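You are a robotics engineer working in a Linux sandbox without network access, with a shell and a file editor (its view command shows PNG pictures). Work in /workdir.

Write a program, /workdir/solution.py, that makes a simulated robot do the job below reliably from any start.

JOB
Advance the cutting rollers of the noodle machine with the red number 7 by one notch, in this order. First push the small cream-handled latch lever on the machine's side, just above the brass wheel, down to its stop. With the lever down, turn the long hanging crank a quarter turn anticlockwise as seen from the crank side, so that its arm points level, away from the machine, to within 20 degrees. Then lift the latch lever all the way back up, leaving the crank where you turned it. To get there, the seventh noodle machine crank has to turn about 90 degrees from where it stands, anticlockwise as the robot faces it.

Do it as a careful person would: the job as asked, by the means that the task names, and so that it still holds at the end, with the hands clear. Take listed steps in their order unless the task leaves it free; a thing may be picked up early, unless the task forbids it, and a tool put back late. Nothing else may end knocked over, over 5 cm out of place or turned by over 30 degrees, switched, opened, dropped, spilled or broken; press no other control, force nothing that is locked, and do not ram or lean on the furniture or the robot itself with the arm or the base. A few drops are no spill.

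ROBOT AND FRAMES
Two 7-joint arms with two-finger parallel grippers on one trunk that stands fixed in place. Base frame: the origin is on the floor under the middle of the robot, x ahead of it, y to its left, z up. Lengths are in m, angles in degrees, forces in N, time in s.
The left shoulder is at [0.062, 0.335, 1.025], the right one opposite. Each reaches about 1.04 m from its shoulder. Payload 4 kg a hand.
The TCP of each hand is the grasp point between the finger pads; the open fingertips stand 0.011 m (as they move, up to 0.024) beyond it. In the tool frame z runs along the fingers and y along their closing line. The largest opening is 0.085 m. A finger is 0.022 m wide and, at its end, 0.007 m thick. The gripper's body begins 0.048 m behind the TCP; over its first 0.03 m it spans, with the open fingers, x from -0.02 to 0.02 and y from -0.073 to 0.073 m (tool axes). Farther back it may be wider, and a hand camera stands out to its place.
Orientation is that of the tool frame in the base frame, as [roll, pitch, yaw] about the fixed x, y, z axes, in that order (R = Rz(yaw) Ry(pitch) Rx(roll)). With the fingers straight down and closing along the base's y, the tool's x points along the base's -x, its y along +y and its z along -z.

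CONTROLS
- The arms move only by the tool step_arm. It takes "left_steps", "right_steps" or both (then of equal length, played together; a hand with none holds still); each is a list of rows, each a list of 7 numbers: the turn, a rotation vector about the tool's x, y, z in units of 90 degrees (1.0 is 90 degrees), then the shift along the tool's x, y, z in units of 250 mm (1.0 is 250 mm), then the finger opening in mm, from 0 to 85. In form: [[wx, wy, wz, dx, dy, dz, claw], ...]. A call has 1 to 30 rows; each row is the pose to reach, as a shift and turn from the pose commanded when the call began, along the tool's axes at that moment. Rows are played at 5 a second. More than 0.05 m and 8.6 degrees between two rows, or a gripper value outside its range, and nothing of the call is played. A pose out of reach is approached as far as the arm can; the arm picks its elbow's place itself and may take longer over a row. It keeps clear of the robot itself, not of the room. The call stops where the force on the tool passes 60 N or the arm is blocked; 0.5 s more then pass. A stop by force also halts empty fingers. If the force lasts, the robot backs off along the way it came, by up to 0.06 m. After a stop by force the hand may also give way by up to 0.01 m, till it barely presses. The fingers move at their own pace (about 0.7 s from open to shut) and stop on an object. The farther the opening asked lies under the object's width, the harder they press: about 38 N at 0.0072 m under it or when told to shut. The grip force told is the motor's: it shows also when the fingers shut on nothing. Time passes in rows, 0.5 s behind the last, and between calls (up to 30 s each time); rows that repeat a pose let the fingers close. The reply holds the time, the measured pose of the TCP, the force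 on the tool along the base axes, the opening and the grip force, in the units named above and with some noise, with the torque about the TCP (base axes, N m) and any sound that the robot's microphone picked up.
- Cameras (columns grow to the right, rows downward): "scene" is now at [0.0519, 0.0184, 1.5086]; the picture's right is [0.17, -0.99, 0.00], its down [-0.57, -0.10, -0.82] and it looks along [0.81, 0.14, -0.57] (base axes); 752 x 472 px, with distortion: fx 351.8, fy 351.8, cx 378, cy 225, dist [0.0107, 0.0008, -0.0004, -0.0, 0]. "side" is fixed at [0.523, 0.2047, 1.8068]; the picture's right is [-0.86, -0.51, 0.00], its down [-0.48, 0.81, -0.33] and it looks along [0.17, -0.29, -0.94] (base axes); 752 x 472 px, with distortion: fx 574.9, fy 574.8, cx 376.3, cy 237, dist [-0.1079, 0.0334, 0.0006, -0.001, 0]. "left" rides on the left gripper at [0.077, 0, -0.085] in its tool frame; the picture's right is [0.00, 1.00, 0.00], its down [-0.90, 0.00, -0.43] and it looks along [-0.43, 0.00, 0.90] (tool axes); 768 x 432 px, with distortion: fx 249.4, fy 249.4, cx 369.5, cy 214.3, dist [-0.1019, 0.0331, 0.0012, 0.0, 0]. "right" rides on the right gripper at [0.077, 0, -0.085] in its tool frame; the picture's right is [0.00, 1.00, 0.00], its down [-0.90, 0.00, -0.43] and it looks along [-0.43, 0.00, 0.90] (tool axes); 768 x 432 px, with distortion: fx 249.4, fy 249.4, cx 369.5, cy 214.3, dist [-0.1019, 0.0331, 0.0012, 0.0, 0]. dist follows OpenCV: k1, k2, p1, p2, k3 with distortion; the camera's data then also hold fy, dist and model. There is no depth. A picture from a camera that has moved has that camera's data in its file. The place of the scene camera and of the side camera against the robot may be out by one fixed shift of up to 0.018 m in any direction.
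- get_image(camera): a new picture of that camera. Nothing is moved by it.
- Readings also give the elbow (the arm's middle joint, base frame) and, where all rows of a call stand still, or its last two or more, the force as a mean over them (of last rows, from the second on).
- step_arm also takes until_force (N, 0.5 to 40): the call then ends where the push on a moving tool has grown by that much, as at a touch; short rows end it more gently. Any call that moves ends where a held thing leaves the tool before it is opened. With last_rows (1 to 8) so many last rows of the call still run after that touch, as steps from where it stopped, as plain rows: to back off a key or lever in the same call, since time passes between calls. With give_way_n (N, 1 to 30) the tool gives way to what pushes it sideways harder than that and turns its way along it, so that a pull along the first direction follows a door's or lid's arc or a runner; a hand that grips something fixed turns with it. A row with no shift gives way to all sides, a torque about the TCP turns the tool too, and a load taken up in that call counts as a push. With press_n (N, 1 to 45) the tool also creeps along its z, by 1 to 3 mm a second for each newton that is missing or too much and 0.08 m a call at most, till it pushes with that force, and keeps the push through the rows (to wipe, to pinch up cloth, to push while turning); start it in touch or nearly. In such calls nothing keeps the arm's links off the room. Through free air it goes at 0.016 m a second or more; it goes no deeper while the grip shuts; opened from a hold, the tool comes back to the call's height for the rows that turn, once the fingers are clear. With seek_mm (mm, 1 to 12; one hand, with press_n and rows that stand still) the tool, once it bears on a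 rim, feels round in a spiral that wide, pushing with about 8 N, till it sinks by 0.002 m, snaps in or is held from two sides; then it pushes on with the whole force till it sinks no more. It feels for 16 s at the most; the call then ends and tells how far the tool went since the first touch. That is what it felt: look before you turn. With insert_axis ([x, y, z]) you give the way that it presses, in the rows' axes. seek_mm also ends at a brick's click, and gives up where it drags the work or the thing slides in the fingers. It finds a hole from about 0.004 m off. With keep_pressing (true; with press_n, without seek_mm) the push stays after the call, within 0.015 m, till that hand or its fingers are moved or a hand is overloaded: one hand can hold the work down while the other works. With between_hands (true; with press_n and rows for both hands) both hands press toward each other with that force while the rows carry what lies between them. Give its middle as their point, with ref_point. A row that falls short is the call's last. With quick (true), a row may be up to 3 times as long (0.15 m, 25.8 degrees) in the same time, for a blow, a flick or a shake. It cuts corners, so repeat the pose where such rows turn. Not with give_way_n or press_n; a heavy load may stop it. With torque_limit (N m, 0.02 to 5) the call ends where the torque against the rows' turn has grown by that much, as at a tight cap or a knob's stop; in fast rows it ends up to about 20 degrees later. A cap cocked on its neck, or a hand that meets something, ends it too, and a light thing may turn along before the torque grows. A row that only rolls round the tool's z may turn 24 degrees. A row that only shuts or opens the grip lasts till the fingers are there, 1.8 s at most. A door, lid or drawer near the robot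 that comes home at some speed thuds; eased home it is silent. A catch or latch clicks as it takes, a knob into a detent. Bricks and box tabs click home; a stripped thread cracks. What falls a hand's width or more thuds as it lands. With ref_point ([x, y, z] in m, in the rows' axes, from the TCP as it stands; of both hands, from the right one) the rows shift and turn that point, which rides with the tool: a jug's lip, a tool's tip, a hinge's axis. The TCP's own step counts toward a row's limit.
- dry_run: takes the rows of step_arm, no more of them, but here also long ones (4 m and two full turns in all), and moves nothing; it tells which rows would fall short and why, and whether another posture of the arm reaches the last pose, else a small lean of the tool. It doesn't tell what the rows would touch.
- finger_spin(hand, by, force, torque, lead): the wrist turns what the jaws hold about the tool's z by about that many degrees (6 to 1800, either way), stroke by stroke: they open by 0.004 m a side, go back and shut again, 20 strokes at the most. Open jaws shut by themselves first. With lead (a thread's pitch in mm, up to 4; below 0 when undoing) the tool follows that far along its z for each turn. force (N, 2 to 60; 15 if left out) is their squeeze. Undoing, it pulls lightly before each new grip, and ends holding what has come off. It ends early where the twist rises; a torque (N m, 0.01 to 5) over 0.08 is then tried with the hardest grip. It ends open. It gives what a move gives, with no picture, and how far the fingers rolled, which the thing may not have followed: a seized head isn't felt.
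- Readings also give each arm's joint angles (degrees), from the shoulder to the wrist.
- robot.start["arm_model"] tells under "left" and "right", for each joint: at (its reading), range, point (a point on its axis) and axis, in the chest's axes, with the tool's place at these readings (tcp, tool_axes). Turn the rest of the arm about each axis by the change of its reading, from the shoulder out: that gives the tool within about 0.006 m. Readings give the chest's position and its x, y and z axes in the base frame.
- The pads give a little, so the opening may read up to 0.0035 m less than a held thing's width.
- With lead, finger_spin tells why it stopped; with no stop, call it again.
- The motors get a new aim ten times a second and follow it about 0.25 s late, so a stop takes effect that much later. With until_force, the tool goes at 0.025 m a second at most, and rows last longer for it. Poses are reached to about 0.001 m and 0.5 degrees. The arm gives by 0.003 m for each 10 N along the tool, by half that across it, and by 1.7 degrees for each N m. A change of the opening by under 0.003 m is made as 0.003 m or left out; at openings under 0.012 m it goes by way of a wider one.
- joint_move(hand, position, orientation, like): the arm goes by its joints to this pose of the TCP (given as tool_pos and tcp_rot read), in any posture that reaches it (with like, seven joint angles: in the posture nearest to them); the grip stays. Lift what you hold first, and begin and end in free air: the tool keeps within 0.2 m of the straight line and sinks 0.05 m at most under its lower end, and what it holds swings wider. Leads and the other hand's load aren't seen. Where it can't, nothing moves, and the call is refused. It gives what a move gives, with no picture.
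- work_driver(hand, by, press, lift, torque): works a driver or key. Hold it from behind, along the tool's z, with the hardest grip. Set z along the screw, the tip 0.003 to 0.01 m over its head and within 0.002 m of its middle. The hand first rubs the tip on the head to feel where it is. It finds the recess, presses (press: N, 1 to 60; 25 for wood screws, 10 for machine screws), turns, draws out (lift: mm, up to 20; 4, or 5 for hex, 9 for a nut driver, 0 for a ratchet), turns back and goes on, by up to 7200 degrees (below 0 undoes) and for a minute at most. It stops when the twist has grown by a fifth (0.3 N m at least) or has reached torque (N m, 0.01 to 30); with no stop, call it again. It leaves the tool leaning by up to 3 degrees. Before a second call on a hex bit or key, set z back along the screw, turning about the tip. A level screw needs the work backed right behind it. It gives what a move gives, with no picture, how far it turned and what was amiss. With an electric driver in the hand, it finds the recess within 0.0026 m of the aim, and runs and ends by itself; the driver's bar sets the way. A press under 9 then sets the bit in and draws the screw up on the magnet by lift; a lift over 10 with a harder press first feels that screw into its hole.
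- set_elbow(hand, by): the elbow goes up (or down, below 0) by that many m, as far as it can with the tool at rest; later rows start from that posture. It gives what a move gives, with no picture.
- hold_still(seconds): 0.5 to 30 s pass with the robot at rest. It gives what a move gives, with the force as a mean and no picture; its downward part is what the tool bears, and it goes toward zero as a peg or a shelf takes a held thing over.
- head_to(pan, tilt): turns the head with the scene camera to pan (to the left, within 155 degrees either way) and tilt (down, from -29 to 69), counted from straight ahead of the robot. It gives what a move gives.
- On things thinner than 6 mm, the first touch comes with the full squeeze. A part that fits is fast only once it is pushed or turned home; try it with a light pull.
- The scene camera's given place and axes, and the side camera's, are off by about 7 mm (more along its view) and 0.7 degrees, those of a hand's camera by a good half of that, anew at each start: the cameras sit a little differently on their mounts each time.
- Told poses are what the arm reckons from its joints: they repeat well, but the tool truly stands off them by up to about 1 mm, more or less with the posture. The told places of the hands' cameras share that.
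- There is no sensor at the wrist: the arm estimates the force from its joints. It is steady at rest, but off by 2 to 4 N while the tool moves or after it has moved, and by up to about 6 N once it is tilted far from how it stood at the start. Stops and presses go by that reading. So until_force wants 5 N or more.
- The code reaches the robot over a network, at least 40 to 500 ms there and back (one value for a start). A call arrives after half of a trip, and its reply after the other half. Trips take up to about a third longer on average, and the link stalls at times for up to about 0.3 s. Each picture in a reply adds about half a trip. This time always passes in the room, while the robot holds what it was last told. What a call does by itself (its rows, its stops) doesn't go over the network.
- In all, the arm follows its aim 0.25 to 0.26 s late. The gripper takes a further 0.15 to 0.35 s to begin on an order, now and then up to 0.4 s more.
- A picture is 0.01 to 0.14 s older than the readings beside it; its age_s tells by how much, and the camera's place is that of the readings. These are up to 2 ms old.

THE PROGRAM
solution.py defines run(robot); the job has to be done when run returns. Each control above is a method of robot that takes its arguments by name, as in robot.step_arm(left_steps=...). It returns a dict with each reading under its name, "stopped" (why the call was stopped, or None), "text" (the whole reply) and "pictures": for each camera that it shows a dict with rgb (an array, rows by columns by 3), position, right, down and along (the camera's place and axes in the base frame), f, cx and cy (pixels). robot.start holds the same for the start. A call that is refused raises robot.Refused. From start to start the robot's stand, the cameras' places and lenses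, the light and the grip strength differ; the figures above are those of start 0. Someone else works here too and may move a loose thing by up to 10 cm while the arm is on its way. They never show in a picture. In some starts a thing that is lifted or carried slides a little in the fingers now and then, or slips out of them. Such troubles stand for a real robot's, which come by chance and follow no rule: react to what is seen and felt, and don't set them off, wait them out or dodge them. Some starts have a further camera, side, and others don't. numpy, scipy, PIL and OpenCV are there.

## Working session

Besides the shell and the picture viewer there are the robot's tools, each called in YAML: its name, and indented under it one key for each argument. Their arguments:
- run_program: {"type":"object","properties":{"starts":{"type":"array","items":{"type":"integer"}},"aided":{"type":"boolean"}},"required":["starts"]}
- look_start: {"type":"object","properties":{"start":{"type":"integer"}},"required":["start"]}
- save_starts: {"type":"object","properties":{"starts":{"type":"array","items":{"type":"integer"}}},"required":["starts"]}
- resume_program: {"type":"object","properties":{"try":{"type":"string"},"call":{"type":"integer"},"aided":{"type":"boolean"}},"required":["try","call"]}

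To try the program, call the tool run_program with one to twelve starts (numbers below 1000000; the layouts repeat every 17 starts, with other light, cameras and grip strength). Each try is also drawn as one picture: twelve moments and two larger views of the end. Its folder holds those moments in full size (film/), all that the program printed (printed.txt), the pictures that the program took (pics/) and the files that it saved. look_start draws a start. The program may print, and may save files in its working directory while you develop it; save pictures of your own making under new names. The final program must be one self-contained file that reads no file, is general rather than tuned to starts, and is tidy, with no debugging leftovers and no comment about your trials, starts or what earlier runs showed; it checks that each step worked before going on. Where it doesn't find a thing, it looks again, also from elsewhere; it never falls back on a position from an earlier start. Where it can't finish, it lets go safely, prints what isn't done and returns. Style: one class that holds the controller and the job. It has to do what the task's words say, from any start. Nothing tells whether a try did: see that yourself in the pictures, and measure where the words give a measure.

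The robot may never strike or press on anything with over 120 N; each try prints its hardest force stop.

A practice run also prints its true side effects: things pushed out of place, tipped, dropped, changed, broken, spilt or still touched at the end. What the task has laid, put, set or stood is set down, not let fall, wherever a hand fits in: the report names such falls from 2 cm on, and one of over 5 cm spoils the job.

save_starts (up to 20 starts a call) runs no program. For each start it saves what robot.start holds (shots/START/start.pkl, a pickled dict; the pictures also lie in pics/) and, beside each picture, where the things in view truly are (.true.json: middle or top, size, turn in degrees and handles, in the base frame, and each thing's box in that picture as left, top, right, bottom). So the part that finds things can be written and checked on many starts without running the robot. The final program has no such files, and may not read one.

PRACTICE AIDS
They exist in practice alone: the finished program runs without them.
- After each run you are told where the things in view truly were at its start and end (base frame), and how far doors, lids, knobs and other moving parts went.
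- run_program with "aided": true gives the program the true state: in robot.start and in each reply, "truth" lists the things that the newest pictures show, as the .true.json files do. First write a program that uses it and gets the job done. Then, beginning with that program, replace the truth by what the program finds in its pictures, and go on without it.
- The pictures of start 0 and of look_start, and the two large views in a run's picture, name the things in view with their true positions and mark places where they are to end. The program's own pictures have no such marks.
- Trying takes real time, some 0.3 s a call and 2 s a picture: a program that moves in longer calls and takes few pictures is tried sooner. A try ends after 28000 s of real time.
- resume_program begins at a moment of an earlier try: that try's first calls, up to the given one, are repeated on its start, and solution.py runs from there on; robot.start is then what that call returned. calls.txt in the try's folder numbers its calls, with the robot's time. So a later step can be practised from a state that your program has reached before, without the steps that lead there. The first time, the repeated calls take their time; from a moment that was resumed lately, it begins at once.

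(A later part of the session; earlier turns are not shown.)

```bash
cd /workdir && cp solution.py solution_backup_v1.py && cat solution.py
```

```text
"""Advance noodle machine 7 by one notch: latch lever down, crank a quarter turn, lever up.

The machine is found with the head camera and then measured with both hand cameras, whose
mounting errors are estimated along with its pose. The left hand works the lever, the right
hand the crank. Each stroke is followed by feel and checked in a picture afterwards.

Machine frame: origin in the middle of the number plate, x into the machine, y to the left
and z up as seen from the crank side. Lengths are in m and angles in degrees; the angles of
lever and crank count anticlockwise as seen from that side.
"""
from types import SimpleNamespace

import cv2
import numpy as np
from scipy.ndimage import map_coordinates
from scipy.optimize import least_squares
from scipy.spatial.transform import Rotation


def turn(axis, angle):
    return Rotation.from_euler(axis, angle, degrees=True).as_matrix()


def facing(pitch=0, yaw=0, roll=0):
    """Tool axes; at zero the fingers point along x and the hand camera is on top."""
    level = np.array([[0.0, 0.0, 1.0], [0.0, -1.0, 0.0], [1.0, 0.0, 0.0]])
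    return turn("z", yaw) @ turn("y", pitch) @ level @ turn("z", roll)


def rectangle(middle, width, height):
    """Corners of an upright rectangle that faces the crank side."""
    return np.array([[0, y * width, z * height] for y in (-0.5, 0.5) for z in (-0.5, 0.5)]) + middle


def cylinder(one_end, other_end, radius):
    """Points on both rims of a cylinder."""
    across = np.linalg.svd([np.subtract(other_end, one_end)])[2][1:]
    angles = np.linspace(0, 2 * np.pi, 24, endpoint=False)
    rim = radius * np.c_[np.cos(angles), np.sin(angles)] @ across
    return np.vstack([rim + one_end, rim + other_end])


PLATE_SIZE = 0.029

# Fixed parts that give the machine's pose: outline, colour and least contrast.
MARKS = {
    "label": (rectangle([-0.0195, 0.0145, 0.105], 0.068, 0.0155), "yellow", 0.16),
    "plate": (rectangle([0.0, 0.0, 0.0], PLATE_SIZE, PLATE_SIZE), "red", 0.15),
    "wheel": (cylinder([-0.009, 0.1655, -0.012], [-0.001, 0.1655, -0.012], 0.026), "yellow", 0.10),
}

# Tool poses in the machine frame from which the hand cameras see the marks and the controls.
VIEWS = {
    "left": [([-0.235, 0.230, 0.130], facing(pitch=20, yaw=-8)),
             ([-0.167, 0.210, 0.060], facing(yaw=-25)),
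             ([-0.147, 0.150, 0.050], facing(roll=-90))],
    "right": [([-0.235, -0.130, 0.130], facing(pitch=20, yaw=8)),
              ([-0.187, -0.100, 0.060], facing(yaw=20)),
              ([-0.187, -0.120, 0.010], facing(pitch=15))],
}

LEVER_UP, LEVER_DOWN, CRANK_LEVEL = 0.0, 40.0, 90.0

# The two controls at angle zero: lever up, crank hanging.
LEVER = SimpleNamespace(
    name="latch lever", hand="left", pivot=np.array([0.0, 0.090, 0.072]),
    outline=cylinder([-0.047, 0.145, 0.072], [-0.047, 0.175, 0.072], 0.010),
    colour="pale", least_contrast=0.32, scan=np.arange(-8.0, 48.5, 0.5), views=(2, 1, 0),
    grip_point=np.array([-0.058, 0.161, 0.072]), grip_axes=facing(roll=-90),
    handle_width=0.020, stops=(LEVER_UP, LEVER_DOWN), tolerance=4.0)
CRANK = SimpleNamespace(
    name="crank", hand="right", pivot=np.array([0.0, -0.120, 0.100]),
    outline=cylinder([-0.028, -0.120, 0.020], [-0.028, -0.120, -0.055], 0.0075),
    colour="red", least_contrast=0.15, scan=np.arange(-30.0, 130.5, 0.5), views=(0, 1, 2),
    grip_point=np.array([-0.102, -0.120, -0.075]), grip_axes=facing(pitch=15),
    handle_width=0.023, stops=(), tolerance=8.0)

HANDS = ("left", "right")
HEAD_DIRECTIONS = ((0, 30), (0, 18), (20, 30), (-20, 30), (0, 45), (45, 30), (-45, 30))
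FORWARD_POSTURE = [16, 10, -6, 135, -17, -43, 10]
OPEN_MM, AROUND_MM, GRIP_MM = 85.0, 48.0, 10.0
STAND_OFF = 0.08
STRIDE, NUDGE = 0.014, 0.003
FORCE_LIMIT, LAG_LIMIT = 45.0, 0.028
ATTEMPTS = 3


class NoodleMachineJob:
    def __init__(self, robot):
        self.robot = robot
        self.reading = robot.start
        self.aim = {hand: self.tool_pose(hand) for hand in HANDS}
        self.opening = dict.fromkeys(HANDS, OPEN_MM)
        self.near_machine = set()
        self.machine = None
        self.mount_error = {camera: np.zeros(6) for camera in ("scene", *HANDS)}
        self.pictures = []

    # ---------------------------------------------------------------- the job

    def run(self):
        steps = [("find machine 7", self.locate),
                 ("push the latch lever down", lambda: self.operate(LEVER, LEVER_DOWN)),
                 ("turn the crank level", lambda: self.operate(CRANK, CRANK_LEVEL)),
                 ("lift the latch lever", lambda: self.operate(LEVER, LEVER_UP)),
                 ("check the result with the hands clear", self.finish)]
        for index, (_, step) in enumerate(steps):
            try:
                step()
            except (RuntimeError, self.robot.Refused) as trouble:
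                print(f"Stopped: {trouble}")
                print("Not done: " + "; ".join(name for name, _ in steps[index:]))
                self.let_go_safely()
                return
        print("Done: the crank stands level and the latch lever is up again.")

    def locate(self):
        """Find the machine from afar, then measure it and read its number from close by."""
        self.move({"left": ([0.38, 0.29, 1.20], turn("z", 30) @ facing(pitch=90, roll=180)),
                   "right": ([0.38, -0.29, 1.20], turn("z", -30) @ facing(pitch=90, roll=180))})
        self.find_from_afar()
        for hand in HANDS:
            self.swing_forward(hand, self.in_base(*VIEWS[hand][0]))
        for rise in (0.0, 0.025, -0.015):
            for index in range(len(VIEWS["left"])):
                self.move({hand: self.in_base(np.add(VIEWS[hand][index][0], [0, 0, rise]),
                                              VIEWS[hand][index][1]) for hand in HANDS})
                if not self.register([self.look(hand) for hand in HANDS]):
                    break
            else:
                if max(map(self.likeness_to_seven, self.pictures)) > 0.8:
                    return
        raise RuntimeError("the hand cameras do not confirm machine 7")

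    def operate(self, control, goal):
        """Bring a control to the goal angle, and go on only once a picture confirms it."""
        angle = self.inspect(control)
        for _ in range(ATTEMPTS):
            arrived = self.take_hold(control, angle) and self.stroke(control, angle, goal)
            self.let_go(control.hand)
            angle = self.inspect(control)
            print(f"The {control.name} stands at {angle:.1f} degrees (goal {goal:.0f}).")
            if arrived and abs(angle - goal) <= control.tolerance:
                return
            self.register([self.look(hand) for hand in HANDS])
        raise RuntimeError(f"the {control.name} did not get to {goal:.0f} degrees")

    def finish(self):
        for control, goal in ((LEVER, LEVER_UP), (CRANK, CRANK_LEVEL)):
            angle = self.inspect(control)
            if abs(angle - goal) > control.tolerance:
                raise RuntimeError(f"the {control.name} has moved to {angle:.0f} degrees")
        self.move({hand: self.in_base(*VIEWS[hand][0]) for hand in HANDS})

    # ---------------------------------------------------------------- working a control

    def grip_pose(self, control, angle, lead=0.0, back=0.0):
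        """Tool pose on the handle at this angle, shifted along the arc and away from the machine."""
        rotation = turn("x", -angle)
        arm = rotation @ (control.grip_point - control.pivot)
        tangent = np.array([0.0, arm[2], -arm[1]]) / np.hypot(arm[1], arm[2])
        return self.in_base(control.pivot + arm + lead * tangent - [back, 0, 0],
                            rotation @ control.grip_axes)

    def felt_angle(self, control):
        """The control's angle as told by the place of the hand that holds it."""
        place = turn("z", self.machine[3]).T @ (self.tool_pose(control.hand)[0] - self.machine[:3])
        zero, now = (control.grip_point - control.pivot)[1:], (place - control.pivot)[1:]
        return np.degrees(np.arctan2(now[0] * zero[1] - now[1] * zero[0], now @ zero))

    def holds(self, control):
        return abs(self.reading[f"{control.hand}_gripper_width"] - control.handle_width) < 0.005

    def take_hold(self, control, angle):
        hand = control.hand
        self.opening[hand] = AROUND_MM
        self.move({hand: self.grip_pose(control, angle, back=STAND_OFF)})
        self.near_machine.add(hand)
        if not self.glide({hand: self.grip_pose(control, angle)}, pace=0.005, until_force=15):
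            return False
        self.set_fingers(hand, GRIP_MM)
        return self.holds(control)

    def stroke(self, control, start, goal):
        """Carry the handle along its arc to the goal; tell whether it got there.

        The arm is springy, so the aim leads the handle by as much as the handle resists.
        While the handle does not follow, the aim only creeps on. A control with stops is
        pressed on until it follows no more, and more firmly if it has not clicked home.
        """
        hand = control.hand
        way = 1.0 if goal > np.mean(control.stops or start) else -1.0
        per_degree = way * np.radians(1) * np.hypot(*(control.grip_point - control.pivot)[1:])
        rest_force = np.array(self.reading[f"{hand}_wrist_force"])
        angle, aimed, lead = self.felt_angle(control), start, 0.0
        follows = clicked = arrived = False
        presses = 0
        for _ in range(60):
            lag = lead + (aimed - angle) * per_degree
            left = (goal - angle) * per_degree
            at_end = left < (0.008 if control.stops else 0.002)
            arrived = at_end and (not control.stops or presses >= (2 if clicked else 5))
            if arrived:
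                break
            force = np.linalg.norm(self.reading[f"{hand}_wrist_force"] - rest_force)
            if force > FORCE_LIMIT or lag > LAG_LIMIT:
                self.play({hand: [self.grip_pose(control, angle)] * 2})
                raise RuntimeError(f"the {control.name} resists at {angle:.0f} degrees")
            advance = min(STRIDE, left, LAG_LIMIT + NUDGE - lag) if follows and not at_end else NUDGE
            expected = angle if at_end else angle + advance / per_degree
            next_lead = lag + advance if at_end else lag
            path = [self.grip_pose(control, aimed + (expected - aimed) * part,
                                   way * (lead + (next_lead - lead) * part))
                    for part in (1 / 3, 2 / 3, 1)]
            if not self.play({hand: path}) or not self.holds(control):
                break
            moved = (self.felt_angle(control) - angle) * per_degree
            angle, aimed, lead = self.felt_angle(control), expected, next_lead
            follows = moved > advance / 3
            presses = presses + 1 if at_end and not follows else 0
            clicked |= left < 0.025 and "click" in self.reading["text"]
        self.glide({hand: self.grip_pose(control, self.felt_angle(control))}, pace=0.004)
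        return arrived

    def let_go(self, hand):
        """Open the fingers and draw the hand straight away from the machine."""
        for _ in range(ATTEMPTS):
            self.set_fingers(hand, AROUND_MM)
            if self.reading[f"{hand}_gripper_width"] * 1000 > AROUND_MM - 8:
                break
        else:
            raise RuntimeError(f"the {hand} fingers do not open")
        position, axes = self.aim[hand]
        self.move({hand: (position - turn("z", self.machine[3]) @ [STAND_OFF, 0, 0], axes)}, 0.015)
        self.near_machine.discard(hand)

    def let_go_safely(self):
        for hand in sorted(self.near_machine):
            try:
                self.let_go(hand)
            except (RuntimeError, self.robot.Refused) as trouble:
                print(f"The {hand} hand is not clear: {trouble}")

    # ---------------------------------------------------------------- moving the arms

    def in_base(self, point, axes):
        yaw = turn("z", self.machine[3])
        return self.machine[:3] + yaw @ point, yaw @ axes

    def tool_pose(self, hand):
        return np.array(self.reading[f"{hand}_tool_pos"]), turn("xyz", self.reading[f"{hand}_tcp_rot"])

    def play(self, paths, **options):
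        """Play equally long lists of tool poses; tell whether they ran to their end."""
        steps = {}
        for hand, path in paths.items():
            origin, frame = self.aim[hand]
            steps[f"{hand}_steps"] = [
                np.r_[Rotation.from_matrix(frame.T @ axes).as_rotvec(degrees=True) / 90,
                      frame.T @ (position - origin) / 0.25, self.opening[hand]].tolist()
                for position, axes in path]
        self.reading = self.robot.step_arm(**steps, **options)
        stopped = self.reading["stopped"]
        for hand, path in paths.items():
            self.aim[hand] = self.tool_pose(hand) if stopped else path[-1]
        return not stopped

    def glide(self, targets, pace=0.03, **options):
        """Go straight to the target poses, at most `pace` a row; tell whether nothing stopped it."""
        ways = {}
        for hand, (position, axes) in targets.items():
            origin, frame = self.aim[hand]
            ways[hand] = origin, frame, position - origin, Rotation.from_matrix(frame.T @ axes).as_rotvec()
        rows = 1 + int(max(max(np.linalg.norm(shift) / pace, np.linalg.norm(spin) / np.radians(8))
                           for _, _, shift, spin in ways.values()))
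        parts = np.r_[np.arange(1, rows + 1) / rows, 1.0]
        return all(self.play({hand: [(origin + shift * part,
                                      frame @ Rotation.from_rotvec(spin * part).as_matrix())
                                     for part in parts[first:first + 30]]
                              for hand, (origin, frame, shift, spin) in ways.items()}, **options)
                   for first in range(0, len(parts), 30))

    def move(self, targets, pace=0.03):
        """Go through free air to the target poses and make sure that the hands are there."""
        for allowed in (0.002, 0.002, 0.015):
            if not self.glide(targets, pace):
                raise RuntimeError(f"a move was stopped: {self.reading['stopped']}")
            astray = [hand for hand, (position, _) in targets.items()
                      if np.linalg.norm(self.tool_pose(hand)[0] - position) > allowed]
            if not astray:
                return
            if any(np.linalg.norm(self.reading[f"{hand}_wrist_force"]) > 20 for hand in astray):
                break
            self.aim.update({hand: self.tool_pose(hand) for hand in astray})
        raise RuntimeError(f"the {astray[0]} hand does not get to its place")

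    def swing_forward(self, hand, pose):
        """Change from the fingers-down posture to one with the fingers pointing ahead."""
        angles = Rotation.from_matrix(pose[1]).as_euler("xyz", degrees=True)
        self.reading = self.robot.joint_move(hand=hand, position=pose[0].tolist(),
                                             orientation=angles.tolist(), like=FORWARD_POSTURE)
        if self.reading["stopped"]:
            raise RuntimeError(f"the {hand} arm was stopped: {self.reading['stopped']}")
        self.aim[hand] = self.tool_pose(hand)

    def set_fingers(self, hand, opening):
        self.opening[hand] = opening
        self.play({hand: [self.aim[hand]] * 6})

    # ---------------------------------------------------------------- seeing

    def look(self, camera):
        """A new picture, with maps of how red, yellow and pale each pixel is."""
        picture = dict(self.robot.get_image(camera=camera)["pictures"][camera])
        red, green, blue = np.moveaxis(picture["rgb"].astype(float) + 12, -1, 0)
        grey = (red + green + blue) / 3
        picture.update(camera=camera, sightings={},
                       axes=np.array([picture["right"], picture["down"], picture["along"]]),
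                       red=(red - np.maximum(green, blue)) / grey / 1.5,
                       yellow=(np.minimum(red, 1.2 * green) - blue) / grey,
                       pale=np.log(np.minimum(green, blue)))
        return picture

    @staticmethod
    def lens(picture):
        matrix = np.array([[picture["f"], 0, picture["cx"]],
                           [0, picture.get("fy", picture["f"]), picture["cy"]], [0, 0, 1.0]])
        return matrix, np.array(picture.get("dist", np.zeros(5)), float)

    def project(self, picture, points, machine=None, error=None):
        """Pixels and depths of points given in the machine frame."""
        machine = self.machine if machine is None else machine
        error = self.mount_error[picture["camera"]] if error is None else error
        base = np.reshape(points, (-1, 3)) @ turn("z", machine[3]).T + machine[:3]
        seen = ((base - picture["position"]) @ picture["axes"].T - error[:3])
        seen = seen @ Rotation.from_rotvec(error[3:], degrees=True).as_matrix()
        pixels = cv2.projectPoints(seen, np.zeros(3), np.zeros(3), *self.lens(picture))[0]
        return pixels[:, 0], seen[:, 2]

    def contrast(self, picture, outline, colour, shifts=((0.0, 0.0),), machine=None):
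        """How much more of a colour lies just inside a part's silhouette than just outside.

        One value for each pixel shift of the silhouette; zero where the part is out of view.
        """
        pixels, depths = self.project(picture, outline, machine)
        size = picture[colour].shape[::-1]
        if depths.min() < 0.04 or pixels.min() < 0 or (pixels >= size).any():
            return np.zeros(len(shifts))
        corners = cv2.convexHull(pixels.astype(np.float32))[:, 0].astype(float)
        sides = np.roll(corners, -1, axis=0) - corners
        lengths = np.linalg.norm(sides, axis=1)
        stations = (np.arange(64) + 0.5) / 64 * lengths.sum()
        side = np.searchsorted(np.cumsum(lengths), stations)
        along = sides[side] / lengths[side, None]
        rim = corners[side] + along * (stations - (np.cumsum(lengths) - lengths)[side])[:, None]
        band = max(2.0, 0.003 * picture["f"] / depths.mean())
        offsets = band * np.array([-5, -3, -1, 1, 3, 5]) / 6
        probes = rim + offsets[:, None, None] * np.c_[along[:, 1], -along[:, 0]]
        probes = probes + np.reshape(shifts, (-1, 1, 1, 2))
        values = map_coordinates(picture[colour], [probes[..., 1], probes[..., 0]], order=1, mode="nearest")
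        return values.mean(axis=2) @ -np.sign(offsets) / 3

    def search(self, picture):
        """The machine pose that best explains a picture, starting from each yellow patch in it."""
        count, _, stats, middles = cv2.connectedComponentsWithStats(np.uint8(picture["yellow"] > 0.6))
        label = MARKS["label"][0].mean(axis=0)
        best_score, best_pose = 0.0, None
        for patch in range(1, count):
            width, area = stats[patch, [cv2.CC_STAT_WIDTH, cv2.CC_STAT_AREA]]
            depth = picture["f"] * np.ptp(MARKS["label"][0][:, 1]) / width
            if area < 15 or not 0.25 < depth < 1.8:
                continue
            ray = cv2.undistortPoints(middles[patch].reshape(1, 1, 2), *self.lens(picture))[0, 0]
            ray = np.r_[ray, 1.0] @ picture["axes"]
            for yaw in range(-30, 31, 6):
                for factor in np.arange(0.7, 1.4, 0.025):
                    pose = np.r_[picture["position"] + ray * depth * factor - turn("z", yaw) @ label, yaw]
                    score = 1.0
                    for outline, colour, least in MARKS.values():
                        value = self.contrast(picture, outline, colour, machine=pose)[0]
                        score *= value if value > least / 2 else 0.0
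                        if not score:
                            break
                    if score > best_score:
                        best_score, best_pose = score, pose
        return best_pose

    def distant_pictures(self):
        """One picture after another, first with the head and then with each hand."""
        for pan, tilt in HEAD_DIRECTIONS:
            self.reading = self.robot.head_to(pan=pan, tilt=tilt)
            yield self.look("scene")
        for hand, side in zip(HANDS, (1, -1)):
            self.swing_forward(hand, (np.array([0.52, 0.18 * side, 1.16]), facing(pitch=20)))
            yield self.look(hand)

    def find_from_afar(self):
        for picture in self.distant_pictures():
            self.machine = self.search(picture)
            if self.machine is not None and np.hypot(*self.machine[:2]) < 1.15 and self.register([picture]):
                return
        raise RuntimeError("no noodle machine is to be seen within reach")

    def sight(self, picture, name, reach):
        """Note the pixel of a mark's middle, if the mark shows within reach of where it is expected."""
        outline, colour, least = MARKS[name]
        pixel, depth = self.project(picture, outline.mean(axis=0))
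        span = max(3, int(reach * picture["f"] / max(depth[0], 0.15)))
        shift = np.zeros(2)
        for grid in (np.arange(-span, span + 1), np.linspace(-1, 1, 17)):
            shifts = shift + np.stack(np.meshgrid(grid, grid), axis=-1).reshape(-1, 2)
            values = self.contrast(picture, outline, colour, shifts)
            shift = shifts[values.argmax()]
        picture["sightings"].pop(name, None)
        if values.max() > least:
            picture["sightings"][name] = pixel[0] + shift

    def adjust(self):
        """Fit the machine's pose and the cameras' mounting errors to all sightings."""
        cameras = list(self.mount_error)
        hand_spread = [0.003, 0.003, 0.005, 0.35, 0.35, 0.35]
        spread = np.r_[0.1, 0.1, 0.1, 10.0, 0.012, 0.012, 0.014, 0.7, 0.7, 0.7, hand_spread, hand_spread]
        expected = np.r_[self.machine, np.zeros(18)]
        usable = [picture for picture in self.pictures if picture["sightings"]]

        def misses(picture, values):
            points = [MARKS[name][0].mean(axis=0) for name in picture["sightings"]]
            error = values[4:].reshape(-1, 6)[cameras.index(picture["camera"])]
            return self.project(picture, points, values[:4], error)[0] - list(picture["sightings"].values())

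        def residuals(values):
            pixels = np.concatenate([np.zeros(0), *(misses(picture, values).ravel() for picture in usable)])
            softened = pixels / 0.4 / (1 + pixels ** 2) ** 0.25
            return np.r_[softened, (values - expected) / spread]

        values = least_squares(residuals, np.concatenate([self.machine, *self.mount_error.values()]),
                               x_scale=spread).x
        self.machine = values[:4]
        self.mount_error = dict(zip(cameras, values[4:].reshape(-1, 6)))
        for picture in usable:
            picture["agreeing"] = np.sum(np.linalg.norm(misses(picture, values), axis=1) < 3)

    def register(self, pictures):
        """Refine the machine's pose with new pictures, if they show the marks as they should."""
        before = self.machine, self.mount_error, self.pictures
        self.pictures = self.pictures + pictures
        for group, names, reach in ((pictures, ["label"], 0.06), (pictures, MARKS, 0.02),
                                    (self.pictures, MARKS, 0.006)):
            for picture in group:
                picture["agreeing"] = 0
                for name in names:
                    self.sight(picture, name, reach)
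            self.adjust()
        agreeing = [picture["agreeing"] for picture in pictures]
        if max(agreeing) == len(MARKS) and min(agreeing) >= len(MARKS) - 1:
            return True
        self.machine, self.mount_error, self.pictures = before
        return False

    def likeness_to_seven(self, picture):
        """Correlation of the white figure on the number plate with a drawn 7."""
        if "plate" not in picture["sightings"]:
            return 0.0
        across = np.linspace(0.45, -0.45, 32) * PLATE_SIZE
        y, z = np.meshgrid(across, across)
        pixels = self.project(picture, np.stack([0 * y, y, z], axis=-1))[0]
        pixels += picture["sightings"]["plate"] - pixels.mean(axis=0)
        figure = map_coordinates(picture["rgb"][..., 1].astype(float), pixels.T[::-1], order=1)
        seven = cv2.polylines(np.zeros((32, 32)), [np.array([[9, 4], [21, 4], [16, 14], [13, 24]])], False, 1.0, 4)
        return np.corrcoef(figure, cv2.GaussianBlur(seven, (0, 0), 1.5).ravel())[0, 1]

    def seen_angle(self, control, picture):
        """The angle at which a control's outline stands out best in a picture, or None."""
        arm = control.outline - control.pivot
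        outward = arm.mean(axis=0) * [0, 1, 1] / np.hypot(*arm.mean(axis=0)[1:])
        values = [max(self.contrast(picture, (arm + slack * outward) @ turn("x", -angle).T + control.pivot,
                                    control.colour)[0] for slack in (-0.002, 0.0, 0.002))
                  for angle in control.scan]
        return control.scan[np.argmax(values)] if max(values) > control.least_contrast else None

    def inspect(self, control):
        """Measure a control's angle with the camera of its hand, from one view after another."""
        hand = control.hand
        self.opening[hand] = OPEN_MM
        for index in control.views:
            self.move({hand: self.in_base(*VIEWS[hand][index])})
            angle = self.seen_angle(control, self.look(hand))
            if angle is not None:
                return angle
        raise RuntimeError(f"the {control.name} is not to be seen")


def run(robot):
    NoodleMachineJob(robot).run()
```

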